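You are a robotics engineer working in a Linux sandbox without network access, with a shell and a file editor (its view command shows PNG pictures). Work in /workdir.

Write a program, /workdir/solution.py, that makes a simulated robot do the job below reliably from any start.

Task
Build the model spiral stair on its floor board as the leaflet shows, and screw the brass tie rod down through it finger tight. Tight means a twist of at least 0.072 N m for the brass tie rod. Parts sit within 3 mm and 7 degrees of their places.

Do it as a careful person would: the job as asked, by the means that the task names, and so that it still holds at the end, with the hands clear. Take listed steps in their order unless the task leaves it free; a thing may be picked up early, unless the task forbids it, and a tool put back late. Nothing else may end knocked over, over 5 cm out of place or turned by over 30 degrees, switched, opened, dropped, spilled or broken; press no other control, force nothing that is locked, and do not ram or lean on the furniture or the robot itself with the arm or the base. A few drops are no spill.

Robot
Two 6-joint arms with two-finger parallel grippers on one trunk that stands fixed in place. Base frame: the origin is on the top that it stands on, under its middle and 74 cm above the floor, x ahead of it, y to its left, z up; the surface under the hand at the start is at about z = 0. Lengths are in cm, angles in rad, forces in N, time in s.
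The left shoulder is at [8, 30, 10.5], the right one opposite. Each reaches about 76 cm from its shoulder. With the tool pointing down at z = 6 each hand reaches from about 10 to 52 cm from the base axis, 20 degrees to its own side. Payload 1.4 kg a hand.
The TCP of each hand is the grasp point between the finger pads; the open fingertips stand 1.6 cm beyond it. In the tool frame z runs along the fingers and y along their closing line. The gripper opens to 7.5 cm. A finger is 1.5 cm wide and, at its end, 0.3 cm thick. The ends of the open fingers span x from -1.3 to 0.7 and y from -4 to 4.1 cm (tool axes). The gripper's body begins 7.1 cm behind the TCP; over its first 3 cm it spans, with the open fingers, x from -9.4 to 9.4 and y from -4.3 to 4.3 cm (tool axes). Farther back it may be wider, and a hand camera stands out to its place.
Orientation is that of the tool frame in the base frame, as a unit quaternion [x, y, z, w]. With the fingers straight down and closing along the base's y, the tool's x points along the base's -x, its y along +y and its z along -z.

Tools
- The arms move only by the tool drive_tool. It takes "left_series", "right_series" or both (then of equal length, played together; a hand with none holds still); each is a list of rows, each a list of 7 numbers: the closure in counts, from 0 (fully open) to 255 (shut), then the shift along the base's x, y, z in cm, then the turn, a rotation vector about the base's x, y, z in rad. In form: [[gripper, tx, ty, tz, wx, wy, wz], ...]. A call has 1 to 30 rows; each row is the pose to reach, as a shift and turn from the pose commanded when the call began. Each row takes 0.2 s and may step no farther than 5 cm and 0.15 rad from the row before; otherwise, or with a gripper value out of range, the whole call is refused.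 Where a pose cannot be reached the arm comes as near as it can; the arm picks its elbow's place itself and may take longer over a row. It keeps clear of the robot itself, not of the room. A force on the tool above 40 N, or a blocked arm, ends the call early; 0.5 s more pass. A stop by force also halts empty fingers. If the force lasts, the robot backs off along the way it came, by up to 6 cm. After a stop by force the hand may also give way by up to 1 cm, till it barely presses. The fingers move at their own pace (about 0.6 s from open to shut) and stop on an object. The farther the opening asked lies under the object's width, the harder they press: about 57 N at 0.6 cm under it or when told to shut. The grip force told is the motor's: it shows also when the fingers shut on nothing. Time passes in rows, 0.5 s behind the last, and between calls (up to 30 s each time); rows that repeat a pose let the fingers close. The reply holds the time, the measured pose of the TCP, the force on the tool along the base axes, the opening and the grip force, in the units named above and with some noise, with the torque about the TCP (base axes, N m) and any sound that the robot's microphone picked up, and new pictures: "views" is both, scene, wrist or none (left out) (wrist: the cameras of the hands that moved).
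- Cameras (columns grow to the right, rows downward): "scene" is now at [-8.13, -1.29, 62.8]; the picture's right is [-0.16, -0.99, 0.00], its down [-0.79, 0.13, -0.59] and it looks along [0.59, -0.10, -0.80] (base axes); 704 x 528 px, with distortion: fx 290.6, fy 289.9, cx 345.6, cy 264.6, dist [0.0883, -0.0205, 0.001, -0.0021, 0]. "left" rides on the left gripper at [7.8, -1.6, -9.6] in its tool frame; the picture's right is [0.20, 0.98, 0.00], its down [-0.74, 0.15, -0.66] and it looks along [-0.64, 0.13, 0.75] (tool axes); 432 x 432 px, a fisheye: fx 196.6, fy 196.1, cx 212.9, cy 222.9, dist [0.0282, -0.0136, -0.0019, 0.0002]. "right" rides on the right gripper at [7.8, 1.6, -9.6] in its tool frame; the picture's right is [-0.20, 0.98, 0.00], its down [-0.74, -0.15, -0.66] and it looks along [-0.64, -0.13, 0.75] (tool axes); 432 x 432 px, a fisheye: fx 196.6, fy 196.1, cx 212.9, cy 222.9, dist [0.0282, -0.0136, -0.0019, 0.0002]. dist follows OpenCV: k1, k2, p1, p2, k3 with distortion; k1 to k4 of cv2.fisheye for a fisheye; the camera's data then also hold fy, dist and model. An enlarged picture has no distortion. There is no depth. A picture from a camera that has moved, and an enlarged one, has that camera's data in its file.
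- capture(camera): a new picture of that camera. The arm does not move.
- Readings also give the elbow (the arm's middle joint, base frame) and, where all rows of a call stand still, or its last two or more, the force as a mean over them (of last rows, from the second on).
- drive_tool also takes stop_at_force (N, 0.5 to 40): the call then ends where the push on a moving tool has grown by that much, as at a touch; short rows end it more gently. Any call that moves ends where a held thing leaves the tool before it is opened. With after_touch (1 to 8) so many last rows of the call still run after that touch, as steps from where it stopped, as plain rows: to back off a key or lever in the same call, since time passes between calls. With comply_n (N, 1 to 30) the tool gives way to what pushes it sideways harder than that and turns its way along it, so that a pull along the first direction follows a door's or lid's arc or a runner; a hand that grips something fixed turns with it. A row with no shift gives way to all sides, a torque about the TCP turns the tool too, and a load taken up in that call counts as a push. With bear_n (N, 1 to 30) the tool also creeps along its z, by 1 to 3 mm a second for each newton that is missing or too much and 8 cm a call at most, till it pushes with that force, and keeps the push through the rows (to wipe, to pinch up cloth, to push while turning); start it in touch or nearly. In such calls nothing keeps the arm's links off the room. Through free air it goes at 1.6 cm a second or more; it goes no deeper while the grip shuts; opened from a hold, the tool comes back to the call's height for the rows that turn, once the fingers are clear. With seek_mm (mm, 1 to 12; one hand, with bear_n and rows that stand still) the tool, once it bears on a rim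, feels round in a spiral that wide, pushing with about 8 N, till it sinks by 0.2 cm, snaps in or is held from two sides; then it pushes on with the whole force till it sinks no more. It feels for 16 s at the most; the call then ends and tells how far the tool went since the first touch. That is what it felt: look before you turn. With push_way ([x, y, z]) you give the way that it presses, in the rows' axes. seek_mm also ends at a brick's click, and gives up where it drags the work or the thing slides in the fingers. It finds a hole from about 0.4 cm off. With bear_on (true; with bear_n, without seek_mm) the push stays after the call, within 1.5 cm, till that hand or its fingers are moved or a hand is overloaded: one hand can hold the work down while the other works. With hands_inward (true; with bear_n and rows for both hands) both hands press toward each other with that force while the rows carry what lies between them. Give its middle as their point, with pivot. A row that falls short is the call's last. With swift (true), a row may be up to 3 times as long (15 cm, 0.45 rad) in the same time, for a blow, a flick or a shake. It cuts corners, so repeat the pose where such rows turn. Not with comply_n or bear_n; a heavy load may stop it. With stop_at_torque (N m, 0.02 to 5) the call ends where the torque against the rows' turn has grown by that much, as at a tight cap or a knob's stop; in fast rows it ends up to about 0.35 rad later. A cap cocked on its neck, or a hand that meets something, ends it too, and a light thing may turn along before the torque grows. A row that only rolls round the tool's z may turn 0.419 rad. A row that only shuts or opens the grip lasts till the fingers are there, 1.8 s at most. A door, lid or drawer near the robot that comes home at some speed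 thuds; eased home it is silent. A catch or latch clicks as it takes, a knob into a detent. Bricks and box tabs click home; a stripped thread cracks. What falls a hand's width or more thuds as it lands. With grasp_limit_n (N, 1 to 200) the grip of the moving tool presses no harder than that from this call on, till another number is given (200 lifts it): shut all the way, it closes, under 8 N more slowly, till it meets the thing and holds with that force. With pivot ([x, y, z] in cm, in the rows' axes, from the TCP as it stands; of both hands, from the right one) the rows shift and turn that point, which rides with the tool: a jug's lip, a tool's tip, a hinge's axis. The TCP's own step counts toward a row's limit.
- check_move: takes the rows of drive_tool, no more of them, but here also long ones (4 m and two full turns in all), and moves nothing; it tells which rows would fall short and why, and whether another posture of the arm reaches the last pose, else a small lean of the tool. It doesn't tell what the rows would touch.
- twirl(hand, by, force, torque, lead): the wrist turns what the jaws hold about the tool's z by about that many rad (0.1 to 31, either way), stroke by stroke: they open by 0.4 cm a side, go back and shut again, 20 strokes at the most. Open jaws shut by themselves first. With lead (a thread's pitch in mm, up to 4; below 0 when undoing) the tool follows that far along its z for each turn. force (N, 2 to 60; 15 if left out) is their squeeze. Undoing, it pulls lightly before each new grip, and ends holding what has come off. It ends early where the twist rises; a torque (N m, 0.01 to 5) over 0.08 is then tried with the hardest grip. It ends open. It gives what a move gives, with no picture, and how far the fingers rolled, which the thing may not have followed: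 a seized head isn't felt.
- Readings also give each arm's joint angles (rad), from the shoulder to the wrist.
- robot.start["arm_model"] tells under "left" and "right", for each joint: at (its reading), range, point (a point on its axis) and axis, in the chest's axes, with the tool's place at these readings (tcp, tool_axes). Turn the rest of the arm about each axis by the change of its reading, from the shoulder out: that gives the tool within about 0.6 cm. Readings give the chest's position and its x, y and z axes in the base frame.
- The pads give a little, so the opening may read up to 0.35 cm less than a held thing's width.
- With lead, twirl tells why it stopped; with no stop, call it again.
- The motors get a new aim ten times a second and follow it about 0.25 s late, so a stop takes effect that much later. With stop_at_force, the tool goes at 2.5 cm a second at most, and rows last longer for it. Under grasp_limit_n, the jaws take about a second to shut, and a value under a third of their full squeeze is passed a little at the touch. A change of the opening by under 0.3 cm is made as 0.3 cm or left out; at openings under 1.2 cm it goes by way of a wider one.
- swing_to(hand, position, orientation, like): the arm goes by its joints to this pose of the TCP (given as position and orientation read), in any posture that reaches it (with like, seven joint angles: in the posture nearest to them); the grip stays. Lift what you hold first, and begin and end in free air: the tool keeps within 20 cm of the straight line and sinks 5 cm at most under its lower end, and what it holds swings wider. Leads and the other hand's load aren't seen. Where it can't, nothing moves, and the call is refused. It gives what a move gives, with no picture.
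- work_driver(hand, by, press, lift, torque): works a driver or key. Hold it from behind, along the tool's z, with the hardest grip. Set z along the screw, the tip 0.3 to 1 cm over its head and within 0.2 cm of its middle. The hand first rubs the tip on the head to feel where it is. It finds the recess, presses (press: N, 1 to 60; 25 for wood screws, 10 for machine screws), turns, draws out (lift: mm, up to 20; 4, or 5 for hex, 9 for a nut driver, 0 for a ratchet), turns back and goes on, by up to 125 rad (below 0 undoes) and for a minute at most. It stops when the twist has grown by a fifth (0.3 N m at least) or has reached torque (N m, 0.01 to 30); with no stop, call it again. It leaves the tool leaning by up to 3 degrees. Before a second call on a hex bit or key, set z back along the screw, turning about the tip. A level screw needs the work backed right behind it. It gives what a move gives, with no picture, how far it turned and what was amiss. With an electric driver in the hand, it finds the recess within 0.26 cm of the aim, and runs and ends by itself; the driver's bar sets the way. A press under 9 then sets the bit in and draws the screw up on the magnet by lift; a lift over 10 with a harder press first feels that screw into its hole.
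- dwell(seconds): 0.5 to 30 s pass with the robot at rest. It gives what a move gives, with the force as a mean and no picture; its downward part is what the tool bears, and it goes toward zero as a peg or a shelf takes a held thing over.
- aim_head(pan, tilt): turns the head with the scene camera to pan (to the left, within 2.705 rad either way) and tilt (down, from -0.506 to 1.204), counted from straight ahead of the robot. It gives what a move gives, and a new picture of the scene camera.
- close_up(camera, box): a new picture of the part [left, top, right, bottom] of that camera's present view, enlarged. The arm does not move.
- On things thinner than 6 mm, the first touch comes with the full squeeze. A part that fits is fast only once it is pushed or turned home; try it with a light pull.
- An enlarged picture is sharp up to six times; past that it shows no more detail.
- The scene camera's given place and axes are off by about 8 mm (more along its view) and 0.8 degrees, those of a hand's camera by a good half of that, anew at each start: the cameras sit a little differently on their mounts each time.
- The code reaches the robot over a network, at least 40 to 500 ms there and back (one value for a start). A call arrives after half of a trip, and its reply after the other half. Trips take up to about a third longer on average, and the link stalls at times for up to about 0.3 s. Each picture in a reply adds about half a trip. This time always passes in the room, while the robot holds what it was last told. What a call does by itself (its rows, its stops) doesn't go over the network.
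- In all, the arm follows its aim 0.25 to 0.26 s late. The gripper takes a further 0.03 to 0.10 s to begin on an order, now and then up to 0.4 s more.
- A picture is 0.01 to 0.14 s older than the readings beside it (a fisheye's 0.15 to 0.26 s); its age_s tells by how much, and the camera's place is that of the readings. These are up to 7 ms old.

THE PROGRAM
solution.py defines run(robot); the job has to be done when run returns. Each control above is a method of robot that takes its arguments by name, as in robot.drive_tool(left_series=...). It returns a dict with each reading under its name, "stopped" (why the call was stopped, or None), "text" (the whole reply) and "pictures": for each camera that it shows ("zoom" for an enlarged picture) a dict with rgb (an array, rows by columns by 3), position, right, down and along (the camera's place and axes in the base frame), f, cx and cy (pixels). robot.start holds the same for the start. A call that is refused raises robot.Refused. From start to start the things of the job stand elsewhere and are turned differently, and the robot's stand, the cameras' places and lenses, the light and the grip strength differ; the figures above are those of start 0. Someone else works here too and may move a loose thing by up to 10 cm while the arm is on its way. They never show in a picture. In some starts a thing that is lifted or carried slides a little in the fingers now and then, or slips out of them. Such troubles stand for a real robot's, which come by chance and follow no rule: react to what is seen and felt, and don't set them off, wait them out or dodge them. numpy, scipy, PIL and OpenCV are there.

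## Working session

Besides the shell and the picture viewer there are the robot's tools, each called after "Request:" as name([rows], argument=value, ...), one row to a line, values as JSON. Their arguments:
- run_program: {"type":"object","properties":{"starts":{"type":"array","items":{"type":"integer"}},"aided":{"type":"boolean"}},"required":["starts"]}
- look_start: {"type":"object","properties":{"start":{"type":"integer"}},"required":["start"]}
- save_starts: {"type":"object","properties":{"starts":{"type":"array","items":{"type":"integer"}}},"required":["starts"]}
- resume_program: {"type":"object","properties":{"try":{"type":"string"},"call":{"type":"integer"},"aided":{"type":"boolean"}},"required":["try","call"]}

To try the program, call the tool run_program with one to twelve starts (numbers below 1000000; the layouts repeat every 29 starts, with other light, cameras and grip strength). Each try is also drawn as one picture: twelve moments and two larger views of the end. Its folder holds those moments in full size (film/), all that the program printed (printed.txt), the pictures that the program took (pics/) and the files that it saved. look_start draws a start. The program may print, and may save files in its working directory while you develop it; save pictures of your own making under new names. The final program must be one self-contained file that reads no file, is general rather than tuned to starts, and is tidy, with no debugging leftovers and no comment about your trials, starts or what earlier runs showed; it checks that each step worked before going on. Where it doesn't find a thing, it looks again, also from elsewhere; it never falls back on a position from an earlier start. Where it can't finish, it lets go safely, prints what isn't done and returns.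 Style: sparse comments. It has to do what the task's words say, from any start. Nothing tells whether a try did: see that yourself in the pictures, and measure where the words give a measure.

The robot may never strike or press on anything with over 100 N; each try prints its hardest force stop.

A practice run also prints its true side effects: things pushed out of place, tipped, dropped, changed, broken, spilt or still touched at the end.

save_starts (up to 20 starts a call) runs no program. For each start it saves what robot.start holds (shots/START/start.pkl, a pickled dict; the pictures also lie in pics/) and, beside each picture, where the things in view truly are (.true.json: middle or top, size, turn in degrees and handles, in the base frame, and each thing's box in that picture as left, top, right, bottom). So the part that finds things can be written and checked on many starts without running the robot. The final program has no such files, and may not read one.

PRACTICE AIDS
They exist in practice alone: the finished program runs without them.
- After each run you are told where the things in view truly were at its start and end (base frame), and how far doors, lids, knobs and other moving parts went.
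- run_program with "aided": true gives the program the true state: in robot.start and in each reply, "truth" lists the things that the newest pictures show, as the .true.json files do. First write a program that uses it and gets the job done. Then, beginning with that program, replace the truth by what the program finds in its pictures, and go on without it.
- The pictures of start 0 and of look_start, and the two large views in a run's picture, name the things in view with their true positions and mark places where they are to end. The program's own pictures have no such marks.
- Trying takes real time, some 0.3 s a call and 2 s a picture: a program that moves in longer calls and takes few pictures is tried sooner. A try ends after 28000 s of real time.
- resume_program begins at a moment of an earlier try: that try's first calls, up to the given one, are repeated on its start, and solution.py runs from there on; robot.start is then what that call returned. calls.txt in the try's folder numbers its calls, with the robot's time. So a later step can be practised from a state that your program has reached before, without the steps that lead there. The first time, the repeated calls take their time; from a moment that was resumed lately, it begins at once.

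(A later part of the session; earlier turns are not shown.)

```bash
cd /workdir; cat src/e_plan.py; cat src/f_2moves.py; cat src/f_6job.py
```

```text
# ---------------------------------------------------------------- keeping clear

@functools.lru_cache(None)
def hand_shape(side, gap):
    """Six-sided blocks that hold the fingers, the gripper and its camera: their planes and their corners."""
    g, cam = gap / 2, 1.7 if side == 'right' else -1.7
    fingers = np.vstack([block([-0.7, 0.45], [-g - 0.25, g + 0.25], [1.6]), block([-6.5, 0.45], [-g - 2.4, g + 2.4], [-4.8])])
    pieces = [fingers, block([-8.5, 0.7], [-g - 2.5, g + 2.5], [-7, -4.6]), block([-9.4, 0.9], [-4.5, 4.5], [-10.1, -6.3]),
              block([-9, -1], [-4, 4], [-17, -10]), block([-1, 7], [cam / 2 - 1.3, cam / 2 + 1.3], [-14.5, -10]),
              block([6.4, 10], [cam - 1.7, cam + 1.7], [-12, -8.4])]
    solids = [Solid(points, HAND) for points in pieces]
    return np.vstack([s.normals for s in solids]), np.hstack([s.offsets for s in solids]), np.vstack(pieces)


def hand_distance(points, shape):
    outside = np.maximum(points @ shape[0].T - shape[1], 0)
    return np.sqrt(np.square(outside).reshape(len(points), len(shape[1]) // 6, 6).sum(2).min(1))


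def strung(a, b, radius):
    n = int(np.linalg.norm(np.subtract(b, a)) / (0.6 * radius)) + 2
    return np.c_[np.linspace(a, b, n), np.full(n, radius)]


class Room:
    """Obstacles as balls, over a floor that things not yet seen may reach up to, and in front of the leaning leaflets."""
    CLUTTER, LEAFLET_SLOPE = 2.5, 0.5

    def __init__(self, balls, body, floor, back, bases):
        self.balls, self.body, self.floor, self.back, self.bases = balls, body, floor, back, bases

    def clearance(self, arm, qs, gap, load=None, low=False):
        """Least distance at each row of joint angles. With low, fingers and load may go down to the table,
        and it is left to the robot to judge a close pass of its own body."""
        T, joints = arm.links(np.atleast_2d(qs))
        R, p = T[:, :3, :3], T[:, :3, 3]
        shape = hand_shape(arm.side, round(gap, 1))
        corners = shape[2] if load is None else np.vstack([load[:, :3], shape[2]])
        span = np.linalg.norm(corners - [0, 0, -6], axis=1).max() + 4
        along = np.linspace(0, 1, 6)[:, None, None]
        upper, *fore = (joints[:, k] + along * (joints[:, k + 1] - joints[:, k]) for k in range(4))

        def beside(balls, limb, radius):
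            tall = balls[balls[:, 2] + balls[:, 3] > limb[..., 2].min() - 10]
            return (cdist(limb.reshape(-1, 3), tall[:, :3]) - tall[:, 3]).min(1, initial=10).reshape(len(limb), -1).min(0) - radius

        def distance(balls):
            least = np.full(len(T), 4.0)
            i, j = np.nonzero(cdist(p - 6 * R[:, :, 2], balls[:, :3]) - balls[:, 3] < span)
            local = np.einsum('nk,nkl->nl', balls[j, :3] - p[i], R[i])
            apart = hand_distance(local, shape)
            if load is not None and len(local):
                apart = np.minimum(apart, cdist(local, load[:, :3]).min(1) - load[0, 3])
            np.minimum.at(least, i, apart - balls[j, 3])
            return np.minimum(least, beside(balls, np.vstack(fore), 4.2))

        # The robot keeps its hand cameras wide of the arms' bases.
        lens = np.linspace([9.8, 2, -11.1], [10.5, 2, -5], 3) * [1, -np.sign(arm.chain.base[1]), 1] @ R.transpose(0, 2, 1) + p[:, None]
        lens[..., 2] = np.maximum(lens[..., 2] - 8.6, 0)
        lens = (np.linalg.norm(lens[:, None] - self.bases[:, None], axis=3) - [7.4, 5.9, 4.4]).min((1, 2))
        folded = hand_distance(np.einsum('snk,nkl->snl', upper - p, R).reshape(-1, 3), shape).reshape(6, -1).min(0) - 4.0
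        own = np.min([distance(self.body), lens, folded], 0)
        outer = np.hstack([corners @ R.transpose(0, 2, 1) + p[:, None], joints[:, 4:] + [3.8, 0, -2]])
        return np.min([distance(self.balls), beside(self.balls, upper[2:], 5.4), np.maximum(own, 0.35 + 0.13 * own) if low else own,
                       outer[:, -33 if low else 0:, 2].min(1) - (self.CLUTTER if low else self.floor),
                       (self.back + self.LEAFLET_SLOPE * outer[..., 2] - outer[..., 0]).min(1)], 0)

    def route(self, arm, goal, gap, load=None):
        """Corners of a free path through joint space, or None."""
        start = arm.joints
        rng = np.random.default_rng(1)
        ends = np.array([start, goal])
        at_ends = self.clearance(arm, ends, gap, load)

        def apart(A, B):
            return (cdist(arm.chain.fk(A)[:, :3, 3], arm.chain.fk(B)[:, :3, 3]) + 12 * cdist(A, B, 'chebyshev'))

        def free(qs, margin):
            need = np.minimum(margin, (at_ends - 0.3 + 0.12 * apart(qs, ends)).min(1))
            return self.clearance(arm, qs, gap, load) >= need

        for margin, count in ((2.5, 0), (2.5, 250), (2.0, 600), (1.2, 900)):
            share = np.clip(rng.uniform(-0.5, 1.5, (count, 1)), 0, 1)
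            T = arm.chain.fk(start + share * (goal - start))
            spread = rng.choice([3, 6, 12], count)[:, None]
            T[:, :3, 3] += np.c_[rng.normal(size=(count, 2)) * spread, rng.uniform(0, 14, count)]
            out = rz(np.arctan2(T[:, 1, 3] - arm.chain.base[1], T[:, 0, 3] - arm.chain.base[0]))
            T[:, :3, :3] = (out @ about(1, -rng.uniform(0, 0.5, count)) @ rz(rng.normal(size=count) * 0.3)
                            @ out.transpose(0, 2, 1) @ T[:, :3, :3])
            vias = arm.chain.ik(T)
            vias = vias[arm.chain.spare(vias) > 0.06]
            nodes = np.vstack([ends, vias[free(vias, margin + 0.3)][:200] if len(vias) else vias])
            cost = apart(nodes, nodes) + 8
            checked = set()
            for _ in range(350):
                lengths, before = dijkstra(cost, indices=1, return_predecessors=True)
                if np.isinf(lengths[0]):
                    break
                way = [0]
                while way[-1] != 1:
                    way.append(before[way[-1]])
                for a, b in zip(way, way[1:]):
                    if (a, b) not in checked:
                        if not free(np.linspace(nodes[a], nodes[b], 2 + int(cost[a, b] / 2)), margin).all():
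                            cost[a, b] = cost[b, a] = np.inf
                            break
                        checked.add((a, b))
                else:
                    return nodes[way[1:]]
        return None


# ---------------------------------------------------------------- grasps

Grasps = collections.namedtuple('Grasps', 'poses cost puts')


def standing_grasps(kind):
    """All ways to take a standing part: tool poses in the part's frame, each with a cost of its own.
    Those by the handrail serve only to move it to a better place."""
    tilts = np.linspace(-0.42, 0.7, 9)
    yaw, tilt = (a.ravel() for a in np.meshgrid(np.radians(np.arange(0, 360, 12)), tilts))
    middle, half = np.mean(kind.fan), np.ptp(kind.fan) / 2
    over_plate = np.abs(np.abs(wrap(yaw - middle)) - np.pi / 2) < half + 0.55
    height = np.where(over_plate, 0.6, 0.35) + np.maximum(0, -0.29 * np.cos(tilt) - 1.29 * np.sin(tilt))
    corner = np.c_[-0.4 * np.cos(yaw), -0.4 * np.sin(yaw), height]
    T = np.array([pose(R, c - R @ [0.4, 0, 1.6]) for R, c in zip(tool_axes(yaw, tilt), corner)])
    railing = kind.balls[kind.balls[:, 2] > 0.8]
    railing = railing[np.hypot(railing[:, 0], railing[:, 1]) > 4, :3]
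    room = np.array([min(hand_distance(apply(inv(raised(t, h)), railing), hand_shape(side, OPEN)).min()
                         for h in (0, 1.5, 3) for side in ('left', 'right')) for t in T])
    hidden = np.clip(np.abs(wrap(yaw + np.pi - middle + 0.25)) - 1.7, 0, 2)
    cost = 3 * np.abs(tilt - 0.42) + 6 * np.clip(0.27 - tilt, 0, 1) + 0.6 * over_plate + 0.9 * hidden + 1 / np.clip(room, 0.1, 2.5)

    side, lean = (a.ravel() for a in np.meshgrid([-np.pi / 2, np.pi / 2], np.linspace(-1, 1, 9) * (0.64 if kind is TREAD else 0.3)))
    rail = [pose(R, polar(6, *kind.post) - R @ [-0.4, 0, 0.5]) for R in tool_axes(kind.post[0] + side, lean)]
    poses = np.vstack([T[room > 0.7], rail])
    return Grasps(poses, np.r_[cost[room > 0.7], 5 + 2 * np.abs(lean)], poses)


def finger_room(tool, points, gap=OPEN, heights=(0, 0.7, 1.5, 3, 5)):
    """The least distance of the fingers from these points, with the tool at these heights over its pose."""
    local = apply(inv(tool), points - np.multiply.outer(heights, UP)[:, None])
    return min((local @ s.normals.T - s.offsets).max(-1).min() for s in gripper_model(gap))


def setting(kind, grasp):
    """The pose over its place in which a part so held is let go, as near upright as the hand can bring it; and the cost."""
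    leans = tool_axes(0, np.linspace(-0.7, 0.8, 16))[:, None] @ about(0, np.linspace(-0.6, 0.6, 13))
    ups = leans[..., 2, :].reshape(-1, 3) @ grasp[:3, :3].T
    hand = np.vstack([hand_shape(side, OPEN)[2][-32:] for side in ('left', 'right')])
    part, fingers, body = ((points @ ups.T).min(0) for points in (kind.skin, apply(grasp, FINGERTIPS), apply(grasp, hand)))
    height = np.max([-part, 0.4 - fingers, Room.CLUTTER + 0.4 - body], 0)
    cost = 6 * np.square(np.arccos(np.clip(ups[:, 2], -1, 1))) + 2.5 * (height + part)
    return pose(onto(ups[cost.argmin()], UP), height[cost.argmin()] * UP), cost.min()


def fallen_grasps(kind, T):
    """Ways to take a part that lies at T by its hub or its post, each with the tool's pose for putting it on its feet."""
    turns = tool_axes(*(a.ravel() for a in np.meshgrid(*[np.radians(np.arange(0, 360, 10))] * 2)))
    sites = [(z * UP, 2.4) for z in (0.75, 1.15)] + [(polar(6, kind.post[0], z), 0.7) for z in (1.5, 2.8, 4.2)]
    poses, costs, puts, skin = [], [], [], apply(T, kind.skin)
    for (site, width), R in itertools.product(sites, turns[(T[:3, :3] @ turns)[:, 2, 2] < -0.7]):
        grasp = pose(R, site - R @ [-0.3, 0, 0.95])
        if apply(T @ grasp, FINGERTIPS)[:, 2].min() < 0.1 or finger_room(T @ grasp, skin, width, [0]) < 0.08:
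            continue
        room = finger_room(T @ grasp, skin)
        if room > 0.15:
            rest, cost = setting(kind, grasp)
            poses.append(grasp)
            puts.append(rest @ grasp)
            costs.append(cost + 0.4 / room + 1.5 * by_rail(grasp) + 2 * (finger_room(puts[-1], kind.skin) < 0.1))
    return Grasps(np.reshape(poses, (-1, 4, 4)), np.array(costs), np.reshape(puts, (-1, 4, 4)))


def by_rail(grasps):
    return np.hypot(grasps[..., 0, 3], grasps[..., 1, 3]) > 4


def hover(grasps):
    """How far the hand goes straight down to a part, and up with it."""
    return np.where(by_rail(grasps), 4.0, 8.0)


GRASPS = {kind: standing_grasps(kind) for kind in (TREAD, LANDING)}
FINGERTIPS = np.vstack([s.points for s in gripper_model(OPEN)])


def effort(arm, room, stages, grasps, heights=0, leeway=0):
    """How awkward each grasp is while its part goes through these poses; infinite where it can't be done.
    Leeway, from 0 to 1, gives up the margins."""
    tools = np.array(stages)[:, None] @ grasps
    tools[..., 2, 3] += heights
    qs = arm.solve(tools)
    spare = arm.chain.spare(qs).min(0) + 0.1 * leeway
    clear = np.zeros(len(grasps))
    ok = spare > 0.07
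    for q in arm.barred:
        ok &= np.abs(qs - q).max(2).min(0) > 0.07
    if ok.any():
        clear[ok] = room.clearance(arm, qs[:, ok].reshape(-1, 6), OPEN, low=True).reshape(len(stages), -1).min(0) + 0.45 * leeway
    reach = np.linalg.norm(stages[0][:2, 3] - arm.chain.base[:2])
    cost = 0.25 / np.clip(spare, 0.01, 0.4) + 2 / np.clip(clear, 0.01, 3) + (max(reach - 34, 0) / 9) ** 2
    return np.where(ok & (clear > 0.2), cost, np.inf)


def lift_effort(arm, room, T, grasps, leeway=0):
    """As effort, with more where something would hide the part's hub from the hand's camera."""
    cost = effort(arm, room, [T] * 3, grasps, np.outer([0, 0.4, 1], hover(grasps)), leeway)
    ok, hub = np.isfinite(cost), apply(T, HUB_MIDDLE)
    near = room.balls[np.linalg.norm(room.balls[:, :3] - hub, axis=1) < 15]
    if ok.any() and len(near):
        sightlines = np.linspace(hub, (raised(T, 2.5) @ grasps[ok] @ arm.camera.T)[:, :3, 3], 10)
        free = (cdist(sightlines.reshape(-1, 3), near[:, :3]) - near[:, 3]).min(1).reshape(10, -1).min(0)
        cost[ok] += 5 * (free < 0.4)
    return cost
# ---------------------------------------------------------------- getting about and looking round

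class Mover:
    def __init__(self, robot):
        self.link = Link(robot)
        self.world = World(self.link)
        self.arms = self.world.arms
        self.rng = np.random.default_rng(0)

    def wake(self):
        """Calibrates the hand cameras and takes the arms up and out of the scene camera's way."""
        for arm in self.arms:
            arm.calibrate()
            x, y, z = arm.tool[:3, 3]
            corners = [arm.solve(pose(tool_axes(0, tilt), [x, y, height])) for tilt, height in ((0.2, z + 6), (0.5, 25))]
            arm.follow(arm.path([arm.joints] + corners + [arm.parked], 3.5))
        self.link.call('aim_head', pan=0, tilt=1.0)

    def go(self, arm, goals):
        """Takes a free way to the first of these postures, if the robot would also go on to the others."""
        world, route = self.world, None
        if arm.chain.spare(goals).min() > 0:
            route = world.room(arm, world.things()).route(arm, goals[0], arm.gap, world.load(arm))
        if route is None:
            arm.barred.append(np.nan_to_num(goals[-1]))
            raise Barred('there is no free way')
        DBG.say('route', arm.side, len(route), arm.links(route)[0][:, :3, 3].round(0).tolist())  #D
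        arm.check(np.vstack([route, goals[1:]]), len(goals) > 1)
        arm.travel(route)

    def park(self, arm):
        if np.abs(arm.joints - arm.parked).max() > 0.1:
            self.go(arm, arm.parked[None])

    def move(self, arm, *goals):
        for other in self.arms:
            if other is not arm:
                self.park(other)
        self.go(arm, arm.solve(np.array(goals)))

    def back_off(self, arm, margin=2.0):
        """Draws a hand out from among things, upwards or, if empty, also backwards."""
        room, load = self.world.room(arm, self.world.things()), self.world.load(arm)
        for _ in range(4):
            qs = arm.leant([raised(arm.tool, 3)] + [arm.tool @ pose(None, -3 * UP)] * (load is None))
            clear = room.clearance(arm, np.vstack([arm.joints, qs]), arm.gap, load)
            if clear[0] > margin or len(qs) == 0:
                return
            arm.travel([qs[clear[1:].argmax()]], 1.5)

    def draw_back(self, arm):
        """Takes the open fingers off the knob, backwards or, if the joints won't have that, upwards."""
        for q in arm.leant([arm.tool @ pose(None, -4 * UP), raised(arm.tool, 3)])[:1]:
            arm.travel([q], 0.8)

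    def vantages(self, arm, cells, hiding):
        """Safe poses of the tool, each with how much of the cells its camera would show."""
        room, n = self.world.room(arm, self.world.things()), 900
        out = self.rng.uniform(-1.6, 1.6, n)
        T = np.tile(np.eye(4), (n, 1, 1))
        T[:, :3, :3] = tool_axes(out + self.rng.uniform(-0.9, 0.9, n), self.rng.uniform(0.05, 0.55, n))
        T[:, :3, 3] = arm.chain.base + np.c_[np.c_[np.cos(out), np.sin(out)] * self.rng.uniform(18, 48, (n, 1)),
                                             self.rng.uniform(room.floor + 5, 27, n)]
        T = T[(arm.chain.spare(arm.solve(T)) > 0.12) & (cdist(T[:, :3, 3], cells).min(1) < 36)]
        if len(T):
            T = T[room.clearance(arm, arm.solve(T), OPEN) >= 3.5]
        return [(self.world.shown(arm.camera.moved(t), hiding + [(arm.body()[0], t)], cells), t, arm) for t in T]

    def explore(self):
        """Looks with the hands where the scene camera can't, while anything is missing."""
        world = self.world
        for _ in range(8):
            if all(world.missing(kind) <= 0 for kind in (TREAD, LANDING, ROD)):
                return
            weight = world.unseen * (cdist(world.CELLS, np.vstack([t.balls for t in world.things()])[:, :3]).min(1) > 1.5)
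            cells = world.CELLS[self.rng.choice(len(weight), 50, p=weight ** 2 / np.square(weight).sum())]
            views = [v for arm in self.arms for v in self.vantages(arm, cells, [t.body for t in world.fixed()])]
            shown, T, arm = max(views, key=lambda v: v[0].sum())
            centre = (shown + 1e-6) @ cells / (shown + 1e-6).sum()
            DBG.say('explore', arm.side, shown.sum(), centre, T[:3, 3])  #D
            with contextlib.suppress(Barred):
                self.acquaint(arm)
                self.move(arm, T)
                world.glance(arm, centre[:2], 20)
                if world.missing(ROD):
                    self.spot_rack(arm, centre)

    def spot_rack(self, arm, centre):
        view = arm.look()
        with contextlib.suppress(Halted):
            rack = self.seek(arm, view, [arm.body()], RACK, pose(None, centre * [1, 1, 0]), 22)
            self.world.put_rack(arm.tool @ rack)
            DBG.say('spotted rack', show(self.world.stand.T), show(arm.tool @ rack))  #D
            DBG.draw('rack', [view], [(RACK.solids, rack)], [arm.body()])  #D

    def acquaint(self, arm):
        """Has an arm look at the board once, to bring its camera and the scene camera into agreement."""
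        world = self.world
        if not arm.acquainted:
            cells = apply(world.board.T, np.vstack([ring(5.5, FLOOR_Z, 4, np.pi / 4), [[0, 0, PEDESTAL_Z]]]))
            views = self.vantages(arm, cells, [t.body for t in (world.rod, world.stand) if t])
            self.move(arm, max(views, key=lambda v: v[0].sum() - 0.03 * np.linalg.norm(v[1][:3, 3] - cells[-1]))[1])
            self.seek_stair(arm, arm.look(), [arm.body()])

    def seek(self, arm, view, hiding, kind, known, span=14):
        """Searches a hand camera's picture for a large thing near its place; gives its pose in the tool's frame."""
        for tool in arm.doubtful_tool():
            found = detect([kind], view.moved(tool), [(s, tool @ T) for s, T in hiding], known[:2, 3] - span, known[:2, 3] + span, 3, [known])
            if found:
                return fit(kind.solids, inv(tool) @ found[0].T, [view], hiding, 0.4)[0]
        raise Halted(f'the {kind.name} is not to be seen')

    def seek_stair(self, arm, view, hiding):
        world = self.world
        B = self.seek(arm, view, hiding, world.stair(view.moved(arm.tool)), world.board.T)
        DBG.say('seek stair', between(arm.tool @ B, world.board.T) * U)  #D
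        DBG.draw('stair', [view], [(world.stair_model(), B)], hiding)  #D
        if np.linalg.norm(between(arm.levelled(B), world.board.T) * [1, 1, 0, 0, 0, 15]) > 1.5 and not world.board_in_place():
            raise Halted('the board has been moved')
        arm.anchor(B, world.board.T)
        arm.acquainted = True

    def fit_stair(self, arm, views, others, reach):
        """The board's pose in the tool's frame, and the share of the stair's edges that agree with it."""
        stair, B = self.world.stair_model(), inv(arm.tool) @ self.world.board.T
        if reach > 0.3:
            B, share, _ = fit(stair, B, views[:1], others, reach)
            if share < 0.55:
                self.seek_stair(arm, views[0], others)
                B = inv(arm.tool) @ self.world.board.T
        return fit(stair, B, views, others, 0.25)[:2]

    def survey(self):
        """Finds everything anew, with the arms out of the way."""
        world = self.world
        for arm in self.arms:
            self.park(arm)
        if not (world.find_board() and world.find_stack()):
            self.look_elsewhere('the stair is not to be seen as it should stand')
        if world.leaflet is None:
            world.find_leaflet()
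        if not world.held:
            world.find_things()
            DBG.say('parts', [(p.kind.name[0], *show(p.T)[[0, 1, 3]].round().tolist()) for p in world.parts])  #D
            self.explore()
            if world.rod is None:
                self.look_elsewhere('the tie rod is not to be seen')

    def look_elsewhere(self, trouble):
        self.link.call('aim_head', pan=self.rng.uniform(-0.4, 0.4), tilt=self.rng.uniform(0.85, 1.15))
        raise Halted(trouble)
# ---------------------------------------------------------------- the whole job

class Builder(Screwer):
    SETBACKS = 16

    def __init__(self, robot):
        super().__init__(robot)
        self.troubles = (Halted, robot.Refused, ValueError)

    def advance(self):
        world, hold = self.world, self.world.held
        if hold is None:
            if len(world.stack) <= TREADS:
                self.step()
            elif not world.threaded:
                self.take_rod()
            elif abs(world.twist) > min(0.08 + 0.01 * self.straightened, 0.115):
                self.straighten()
                self.survey()
            elif not world.tight:
                self.screw()
                self.survey()
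            else:
                world.done = True
        elif hold.kind is ROD:
            self.insert_rod() if hold.failures < 5 else self.lay_rod()
        elif hold.spot is None and hold.kind is kind_at(len(world.stack)) and hold.failures < 2:
            if hold.failures:
                self.in_hand()
            self.place()
        else:
            self.set_down()

    def recover(self):
        """Opens empty fingers and draws both hands clear."""
        world, hold = self.world, self.world.held
        world.upset = True
        if hold:
            hold.failures += 1
            if hold.lost:
                world.held = None
                world.parts += [hold.thing] * (hold.kind is not ROD)
        for arm in self.arms:
            if world.load(arm) is None and abs(arm.gap - OPEN) > 0.3:
                arm.grip(OPEN)
            self.back_off(arm)

    def proceed(self):
        for _ in range(250):
            try:
                self.advance()
            except Barred:
                DBG.say('BARRED', DBG.where())  #D
                if self.world.held:
                    self.world.held.failures += 1
            DBG.check(self)  #D
            if self.world.done:
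                return
        raise Halted('it goes on for too long')

    def work(self):
        """Does the job, looking at everything anew after each setback; gives the trouble that ended it, if any."""
        trouble = earlier = None
        for _ in range(self.SETBACKS):
            try:
                if trouble:
                    self.recover()
                    if trouble == earlier and not self.world.held:
                        for arm in self.arms:
                            arm.forget()
                else:
                    self.wake()
                self.survey()
                self.proceed()
            except self.troubles as error:
                trouble, earlier = str(error), trouble
                DBG.say('SETBACK', trouble, DBG.where())  #D
                DBG.setback(self, trouble)  #D
            if self.world.done:
                return None
        return trouble

    def let_go(self):
        hold = self.world.held
        if hold:
            self.lay_rod() if hold.kind is ROD else self.set_down()

    def withdraw(self):
        """Puts down what a hand may still hold, and takes both arms out of the way."""
        for action in [self.recover, self.let_go] * 3 + [functools.partial(self.park, arm) for arm in self.arms]:
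            with contextlib.suppress(*self.troubles):
                action()


def run(robot):
    builder = Builder(robot)
    trouble = builder.work()
    builder.withdraw()
    if trouble:
        world = builder.world
        rod = 'tight' if world.tight else 'not tight' if world.threaded else 'not in the column'
        print(f'Not done ({trouble}): {len(world.stack)} of {TREADS + 1} parts are stacked, and the tie rod is {rod}.')
```

```bash
cd /workdir; cat src/d_arm.py; cat dev/an77.py
```

```text
# ---------------------------------------------------------------- the arms

OPEN = 3.3


class Chain:
    """Closed-form kinematics of one arm, for single poses or arrays of them."""
    USED = [0, 1, 3, 4, 5, 6]
    MOTOR = np.array([-8.0, 0, 1.4])

    def __init__(self, model, chest):
        self.start = np.array(model['at'])[self.USED]
        self.lo, self.hi = np.array(model['range'])[self.USED].T
        points = np.array(model['point'])[self.USED] + chest
        axes = unit(np.array(model['axis'])[self.USED])
        tool = pose(ortho(np.array(model['tool_axes']).T), np.array(model['tcp']) + chest)
        for j in range(6):
            R = rot(-axes[j] * self.start[j])
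            back = pose(R, points[j] - R @ points[j])
            points[j:], axes[j:], tool = apply(back, points[j:]), axes[j:] @ R.T, back @ tool
        self.sign = round(axes[0, 2])
        self.base = points[0] * [1, 1, 0]
        self.shoulder = (points[1] - self.base) * [1, 0, 1]
        self.upper, self.fore = np.diff(points[1:4], axis=0) * [1, 0, 1]
        self.neck = (points[4] - points[3]) * UP
        self.zero = np.round(tool[:3, :3])
        self.offset = self.zero.T @ (tool[:3, 3] - points[3] - self.neck) * [1, 0, 1]

    def links(self, q):
        """Tool poses, and the places of shoulder, elbow, wrist pitch joint, wrist centre and the motor beside that."""
        q = np.asarray(q, float)
        R = rz(self.sign * q[..., 0])
        joints = [self.base + R @ self.shoulder]
        for j, link in enumerate((self.upper, self.fore, self.neck)):
            R = R @ about(1, q[..., j + 1])
            joints.append(joints[-1] + R @ link)
        joints.append(joints[3] + R @ self.MOTOR)
        R = R @ about(0, self.sign * q[..., 4]) @ about(1, q[..., 5]) @ self.zero
        T = np.zeros(q.shape[:-1] + (4, 4))
        T[..., :3, :3], T[..., :3, 3], T[..., 3, 3] = R, joints[3] + R @ self.offset, 1
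        return T, np.stack(joints, -2)

    def fk(self, q):
        return self.links(q)[0]

    def jacobian(self, q, held=np.eye(4)):
        T = self.fk(q + np.vstack([np.zeros(6), np.eye(6) * 1e-5])) @ held
        spin = T[1:, :3, :3] @ T[0, :3, :3].T
        return np.c_[T[1:, :3, 3] - T[0, :3, 3], spin[:, 2, 1], spin[:, 0, 2], spin[:, 1, 0]].T * 1e5

    def ik(self, T):
        """Elbow-up joint angles; NaN beyond the arm's length."""
        wrist = T[..., :3, 3] - T[..., :3, :3] @ self.offset - self.base
        swing = np.arctan2(wrist[..., 1], wrist[..., 0])
        M = rz(-swing) @ T[..., :3, :3] @ self.zero.T * self.sign
        pitch = np.arctan2(M[..., 0, 1], M[..., 2, 1]) % (2 * np.pi)
        x = np.hypot(wrist[..., 0], wrist[..., 1]) - self.shoulder[0] - self.neck[2] * np.sin(pitch)
        z = wrist[..., 2] - self.shoulder[2] - self.neck[2] * np.cos(pitch)
        a, b = np.linalg.norm(self.upper), np.linalg.norm(self.fore)
        with np.errstate(invalid='ignore'):
            bend = np.arccos((x * x + z * z - a * a - b * b) / (2 * a * b))
        lift = np.arctan2(x, z) - np.arctan2(b * np.sin(bend), a + b * np.cos(bend))
        elbow = bend - math.atan2(self.fore[0], self.fore[2])
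        return np.stack([self.sign * swing, lift, elbow, pitch - lift - elbow,
                         np.arccos(np.clip(M[..., 1, 1] * self.sign, -1, 1)),
                         np.arctan2(M[..., 1, 0], -M[..., 1, 2])], -1)

    def spare(self, q):
        """How far the joints are from their limits and from a stretched elbow."""
        room = np.minimum(q - self.lo, self.hi - q).min(-1)
        return np.nan_to_num(np.minimum(room, q[..., 2] - 0.45), nan=-1.0)


class Link:
    """The robot, with its latest readings."""

    def __init__(self, robot):
        self.robot, self.now = robot, robot.start
        self.white = {camera: table_colour(picture['rgb']) for camera, picture in robot.start['pictures'].items()}

    def call(self, name, **arguments):
        reply = getattr(self.robot, name)(**arguments)
        self.now = {**self.now, **reply}
        DBG.call(name, arguments, reply)  #D
        return reply

    def picture(self, camera, box=None):
        if box is None:
            picture = self.call('capture', camera=camera)['pictures'][camera]
        else:
            picture = self.call('close_up', camera=camera, box=[int(round(b)) for b in box])['pictures']['zoom']
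        return View(picture, self.white[camera])


class Arm:
    FRICTION = np.array([11, 17, 17, 14, 11, 11]) / 1000
    SCATTER = np.array([1.5, 2.5, 2.5, 1.7, 1.2, 1.2]) / 1000
    WRIST = np.array([0, 0, 0, 1, 1, 1])
    SUBSETS = np.array(list(itertools.product([0, 1], repeat=6)), float)

    def __init__(self, link, side):
        self.link, self.side = link, side
        self.chain = Chain(link.now['arm_model'][side], np.array(link.now['chest position']))
        self.aim, self.astray = self.chain.start.copy(), True
        self.closure = 0
        self.slack = np.array([self.FRICTION, self.FRICTION])
        self.mount = np.eye(4)
        self.camera = None
        self.barred, self.caution = [], 1.0
        self.forget()
        out = np.sign(self.chain.base[1]) * 0.95
        self.parked = self.chain.ik(pose(tool_axes(out, 0.45), self.chain.base + polar(29, out, 25)))

    def forget(self):
        """Drops all that sightings have told of the readings' errors."""
        self.postures, self.errors, self.acquainted = np.zeros((0, 6)), np.zeros((0, 6)), False

    def read(self, name):
        return np.array(self.link.now[f'{self.side}_{name}'], float)

    @property
    def gap(self):
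        return float(self.read('finger_gap'))

    @property
    def joints(self):
        """The coarse joint readings, sharpened by the finer reading of the tool's pose."""
        q = self.read('joint angles')[Chain.USED]
        told = pose(Rotation.from_quat(self.read('orientation')).as_matrix(), self.read('position'))
        weight = np.array([100, 100, 100, 1200, 1200, 1200.0])
        J = self.chain.jacobian(q) * weight[:, None]
        return q + np.linalg.solve(J.T @ J + 1500 ** 2 * np.eye(6), J.T @ (between(self.chain.fk(q), told) * weight))

    def error(self, q):
        """What the readings miss in these postures, as a shift and three wrist angles; near the last sighting, that rules."""
        if len(self.errors) == 0:
            return np.zeros(np.shape(q))
        apart = cdist(np.vstack([np.reshape(q, (-1, 6)), self.postures[-1]]), self.postures, 'sqeuclidean')
        weight = 1 / np.square(0.15 + apart)
        mean = weight @ self.errors / weight.sum(1, keepdims=True)
        return (mean + np.exp(-apart[:, -1:] / 0.6) * (self.errors[-1] - mean[-1]))[:-1].reshape(np.shape(q))

    def links(self, q, error=None):
        error = self.error(q) if error is None else error
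        T, joints = self.chain.links(q + error * self.WRIST)
        T[..., :3, 3] += error[..., :3]
        return T, joints + error[..., None, :3]

    @property
    def tool(self):
        return self.links(self.joints)[0]

    def solve(self, T):
        error = np.broadcast_to(self.error(self.joints), T.shape[:-2] + (6,))
        for _ in range(3):
            told = T.copy()
            told[..., :3, 3] -= error[..., :3]
            q = self.chain.ik(told) - error * self.WRIST
            error = self.error(np.nan_to_num(q))
        return q

    def leant(self, goals):
        """The postures for those of the poses that the joints allow; if there is none, with the least lean that helps."""
        for turns in (np.zeros((1, 3)), ring(0.08, 0, 8), ring(0.16, 0, 8), ring(0.25, 0, 8)):
            qs = self.solve(np.array([pose(rot(turn) @ T[:3, :3], T[:3, 3]) for T in goals for turn in turns]))
            qs = qs[self.chain.spare(qs) > 0.01]
            if len(qs):
                break
        return qs

    def jacobian(self, held=np.eye(4)):
        q = self.joints
        return self.chain.jacobian(q + self.error(q) * self.WRIST, held)

    def bent(self, turn):
        """The tool's pose if the wrist were off by this turn."""
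        T, joints = self.links(self.joints)
        return pose(rot(turn), joints[3] - rot(turn) @ joints[3]) @ T

    def doubtful_tool(self):
        """The tool's pose as reckoned, and then as a bent wrist might have it."""
        return [self.bent(turn) for turn in np.vstack([np.zeros(3), ring(0.06, 0, 6), ring(0.11, 0, 10)])]

    def levelled(self, seen):
        """Where a thing seen in the tool's frame is, given that it stands on the table."""
        return upright(self.bent(rotvec(onto((self.tool @ seen)[:3, 2], UP))) @ seen)

    def anchor(self, seen, known):
        """Notes the error of the readings, from a pose seen in the tool's frame whose true place is known."""
        q, true = self.joints, known @ inv(seen)
        error, spin = self.error(q), self.jacobian()[3:, 3:]
        DBG.anchor(self, q, true)  #D
        for _ in range(3):
            error[3:] += np.linalg.solve(spin, between(self.links(q, error)[0], true)[3:])
        error[:3] += between(self.links(q, error)[0], true)[:3]
        apart = np.abs(self.postures - q).max(1)
        others = apart > np.maximum(0.2, 0.4 * np.linalg.norm((self.errors - error)[:, :3], axis=1))
        self.postures, self.errors = np.vstack([self.postures[others], q]), np.vstack([self.errors[others], error])

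    def body(self):
        return gripper_model(round(self.gap, 1)), np.eye(4)

    def rows(self, qs):
        origin = self.chain.fk(self.aim)
        return {self.side + '_series': [[int(self.closure)] + between(origin, T).tolist() for T in self.chain.fk(qs)]}

    def send(self, qs, **options):
        qs = np.vstack([self.aim, np.clip(qs, self.chain.lo + 0.004, self.chain.hi - 0.004)])
        T = self.chain.fk(qs)
        steps = np.linalg.norm(np.reshape([between(A, B) for A, B in zip(T, T[1:])], (-1, 2, 3)), axis=2) / [4.5, 0.135]
        qs = np.vstack([np.linspace(a, b, 2 + int(step.max()))[1:] for a, b, step in zip(qs, qs[1:], steps)])
        for part in np.split(qs, range(30, len(qs), 30)):
            reply = self.link.call('drive_tool', **self.rows(part), **options)
            stopped, short = reply.get('stopped'), 'out of reach' in reply['text']
            self.aim = self.joints if stopped or short else part[-1]
            if stopped or short or self.astray:
                self.reset_aim()
            if stopped:
                raise Halted(stopped)
            if 'leant on' in reply['text'] or short and np.abs(self.joints - part[-1]).max() > 0.08:
                self.barred.append(part[-1])
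                raise Halted('the arm fell short' if short else 'the arm touched something')

    def reset_aim(self):
        """Rows count from the commanded pose, which a stop or a shortfall leaves unknown: commands it outright."""
        q = np.clip(self.aim, self.chain.lo + 0.01, self.chain.hi - 0.01)
        T, self.astray = self.chain.fk(q), True
        with contextlib.suppress(self.link.robot.Refused):
            self.link.call('swing_to', hand=self.side, position=T[:3, 3].tolist(), like=np.insert(q, 2, 0).tolist(),
                           orientation=Rotation.from_matrix(T[:3, :3]).as_quat().tolist())
            self.aim, self.astray = q, False

    def check(self, corners, play=0.0):
        """Asks whether the robot would let the arm pass through these postures, and stray from the last by some play;
        if not, plans keep away from that one."""
        corners = [self.aim] + list(corners)
        qs = np.vstack([np.linspace(a, b, 1 + min(4, 20 // len(corners)))[1:] for a, b in zip(corners, corners[1:])])
        strays = play * self.caution * np.diag([0.04, 0.025, 0.025, 0.04, 0.04, 0])[:5]
        qs = np.clip(np.vstack([qs, qs[-1] + strays, qs[-1] - strays]), self.chain.lo, self.chain.hi)
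        text = self.link.call('check_move', **self.rows(qs))['text']
        if 'would meet' in text:
            DBG.say('check', len(qs), text[:160].replace('\n', ' | '))  #D
            self.barred.append(corners[-1])
            raise Barred('the robot is in its own way')

    def follow(self, qs, rest=True, **options):
        """Leads each joint along the path by its friction; with rest, the command then goes back to the path's end."""
        qs = np.array(qs)
        before = self.joints
        way, lead = np.zeros(6), []
        for step, whole in zip(np.diff(np.vstack([before, qs]), axis=0), qs - before):
            way = np.where(np.abs(step) > 1e-3 / len(qs), np.sign(step), way)
            lead.append(way * np.where(way > 0, self.slack[0], self.slack[1]))
        rows = qs + lead
        self.send(np.vstack([rows, rows[-1], rows[-1]] + [qs[-1]] * rest), **options)
        return way

    def path(self, corners, speed):
        """Rows through these joint angles, eased in and out."""
        corners = np.array(corners)
        dense = np.vstack([np.linspace(a, b, 12)[:-1] for a, b in zip(corners, corners[1:])] + [corners[-1]])
        T = self.chain.fk(dense)
        turn = np.linalg.norm(np.diff(T[:, :3, :3], axis=0), axis=(1, 2)) / math.sqrt(2)
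        shift = np.linalg.norm(np.diff(T[:, :3, 3], axis=0), axis=1)
        length = np.r_[0, np.cumsum(np.maximum(shift / speed, turn / min(0.1, 0.04 * speed)) + 1e-9)]
        count = int(math.ceil(length[-1] + min(2.0, length[-1])))
        pace = np.minimum(np.minimum(np.arange(1, count + 1), np.arange(count, 0, -1)), 3.0)
        at = np.cumsum(pace) / pace.sum() * length[-1]
        return np.stack([np.interp(at, length, column) for column in dense.T], 1)

    def line(self, goal, speed=2.0):
        start = self.tool
        d = between(start, goal)
        qs = self.solve(np.array([nudge(start, d * s) for s in np.linspace(0, 1, 7)[1:]]))
        if self.chain.spare(qs).min() < -0.005:
            raise Halted('out of reach')
        self.follow(self.path(np.vstack([self.joints, qs]), speed))

    def travel(self, corners, speed=3.5):
        corners = [self.joints] + list(corners)
        self.follow(np.vstack([self.path(leg, speed) for leg in zip(corners, corners[1:])]))

    def settle(self, goal, held=np.eye(4), near=(0.05, 0.05, 0.08), angle=0.014, rounds=5):
        """Creeps up on a pose of the tool, or of what it holds, with short pulses of as few joints as will do; gives what is left."""
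        weight = 1 / np.r_[near, np.broadcast_to(angle, 3)]
        for _ in range(rounds):
            q = self.joints
            miss = between(self.tool @ held, goal) * weight
            DBG.say('    settle', miss / weight * [10, 10, 10, 57, 57, 57], level=2)  #D
            if np.abs(miss).max() < 1:
                break
            J = self.jacobian(held) * weight[:, None]
            Js = J * self.SUBSETS[:, None]
            steps = np.linalg.solve(Js.transpose(0, 2, 1) @ Js + 400 * np.eye(6), (miss @ Js)[..., None])[..., 0]
            cost = np.square(miss - steps @ J.T).sum(1) + self.SUBSETS @ np.square(J * self.SCATTER).sum(0)
            cost += 1e6 * ((steps < 0) & (q + steps < self.chain.lo) | (steps > 0) & (q + steps > self.chain.hi)).any(1)
            step = steps[1 + cost[1:].argmin()]
            step[np.abs(step) < 1e-3] = 0
            self.pulse(q, step / max(1, np.abs(step).sum() / 0.08))
        return between(self.tool @ held, goal)

    def dip(self, held):
        """The joint step that lowers what is held by 1 cm with the shoulder alone, and the shift and turn it gives."""
        column = self.jacobian(held)[:, 1]
        return np.eye(6)[1] / -column[2], column / -column[2]

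    def lower(self, held, depth):
        """Lowers (or raises) by the shoulder alone: friction keeps the other joints, and so the line, steady."""
        q, step = self.joints, self.dip(held)[0] * depth
        self.follow([q + step * share for share in (0.5, 1)])
        DBG.say('      lower', depth, step * 1000, 'got', (self.joints - q) * 1000, level=2)  #D

    def pulse(self, q, step):
        way = self.follow([q + step])
        moved = (self.joints - q) * way
        DBG.say('      pulse', step * 1000, 'got', (self.joints - q) * 1000, 'slack', np.where(way > 0, self.slack[0], self.slack[1]) * np.abs(way) * 1000, level=2)  #D
        short = np.abs(step) - moved
        short = np.where(moved < 7e-4, np.maximum(short, 0.003), 0.6 * short)
        self.slack += np.array([way > 0, way < 0]) * np.clip(short, -0.006, 0.006)
        self.slack = np.clip(self.slack, 0.4 * self.FRICTION, 2 * self.FRICTION)

    def grip(self, gap, force=30):
        """Moves the fingers and waits till they are there, or hold something."""
        self.closure = int(np.clip(round(255 * (1 - gap / 7.5)), 0, 255))
        q = self.joints
        for _ in range(4):
            self.send([q] * 2, grasp_limit_n=force)
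            if abs(self.gap - gap) < 0.15 or gap < self.gap and self.read('gripper_force') > 0.6 * force:
                break

    def look(self, points=None, margin=1.15):
        """A picture of the hand camera in the tool's frame, enlarged to take in these points of that frame."""
        box = None
        if points is not None:
            uv = self.camera.project(points)
            middle = (uv.min(0) + uv.max(0)) / 2 - self.camera.c
            least = 36 * math.cos(min(np.linalg.norm(middle / self.camera.f), 0.95)) ** 2
            half = np.clip(np.ptp(uv, axis=0).max() * margin / 2, least, 130)
            while np.linalg.norm(np.abs(middle) + half) > 1.07 * self.camera.f[0]:
                middle *= 0.99
            middle = np.clip(middle + self.camera.c, half, self.camera.w - half)
            box = np.r_[middle - half, middle + half]
        view = self.link.picture(self.side, box)
        return view.moved(self.mount @ inv(self.chain.fk(self.joints)))

    def closer(self, points, margin=1.15):
        """As look, but in the base frame."""
        return self.look(apply(inv(self.tool), points), margin).moved(self.tool)

    def calibrate(self):
        """Finds where the camera really sits, from the fingers in its pictures."""
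        self.camera = self.look()
        for gap, reach in ((None, 1.0), (OPEN, 0.2)):
            if gap is None:
                views = [self.camera]
            else:
                self.grip(gap)
                self.link.call('dwell', seconds=0.5)
                views = [self.look(), self.look(block([-3, 0.4], [-gap / 2 - 0.5, gap / 2 + 0.5], [-2, 1.6]))]
            F, share, _ = fit(*self.body(), views, (), reach, None, (1, 1, 1, 0.004, 0.004, 0.004))
            DBG.say('mount', self.side, between(np.eye(4), F) * [1, 1, 1, 57, 57, 57], share)  #D
            if share > 0.5 and np.linalg.norm(F[:3, 3]) < 2.5 * reach:
                self.mount, self.camera = inv(F) @ self.mount, self.camera.moved(inv(F))
exec(open('/workdir/dev/lib.py').read())
st=sorted(glob.glob('/workdir/runs/059_start160/state_0*.pkl'))
tag=[s[-8:-4] for s in st if 300<int(s[-8:-4])<360][0]
b=builder_at('059_start160',160,tag,int(tag)); w=b.world
w.board.T=pose(rz(np.radians(-97)),[22.9,11.3,0]); w.stack=[seat(k) for k in range(8)]
part=Thing(TREAD,pose(rz(np.radians(-176)),[8.0,17.3,0])); w.parts=[part]
for a in b.arms: a.barred=[]; a.postures=np.zeros((0,6)); a.errors=np.zeros((0,6))
def strict(arm,G,things):
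    room=w.room(arm,things)
    tools=np.array([part.T]*3)[:,None]@G; tools[...,2,3]+=np.outer([0,0.4,1],hover(G))
    qs=arm.solve(tools); spare=arm.chain.spare(qs).min(0); ok=spare>0.03
    out=np.full((len(G),3),-9.0); out[:,0]=spare
    if ok.any():
        out[ok,1]=room.clearance(arm,qs[:,ok].reshape(-1,6),OPEN,low=True).reshape(3,-1).min(0)
        r2=Room(np.array([[99,99,0,1.]]),room.body,-99,999,room.bases)
        out[ok,2]=r2.clearance(arm,qs[:,ok].reshape(-1,6),OPEN).reshape(3,-1).min(0)
    return out
if __name__=='__main__':
  for name,G in (('standing',GRASPS[TREAD]),('fallen',fallen_grasps(TREAD,part.T))):
    for arm in b.arms:
        o=strict(arm,G.poses,w.things(part))
        print(name,arm.side,len(G.cost),(o[:,1]>0.2).sum())
        for g in np.argsort(-np.where(o[:,1]>0.2,o[:,2],-99))[:8]:
            T=part.T@G.poses[g]
            if o[g,1]>0.2: print('   spare %.2f clear %.2f own %.2f'%tuple(o[g]),'tcp',T[:3,3],'yaw %.0f'%np.degrees(math.atan2(T[0,1],T[1,1])*-1),'z',T[:3,2],'cost %.1f'%G.cost[g])
```

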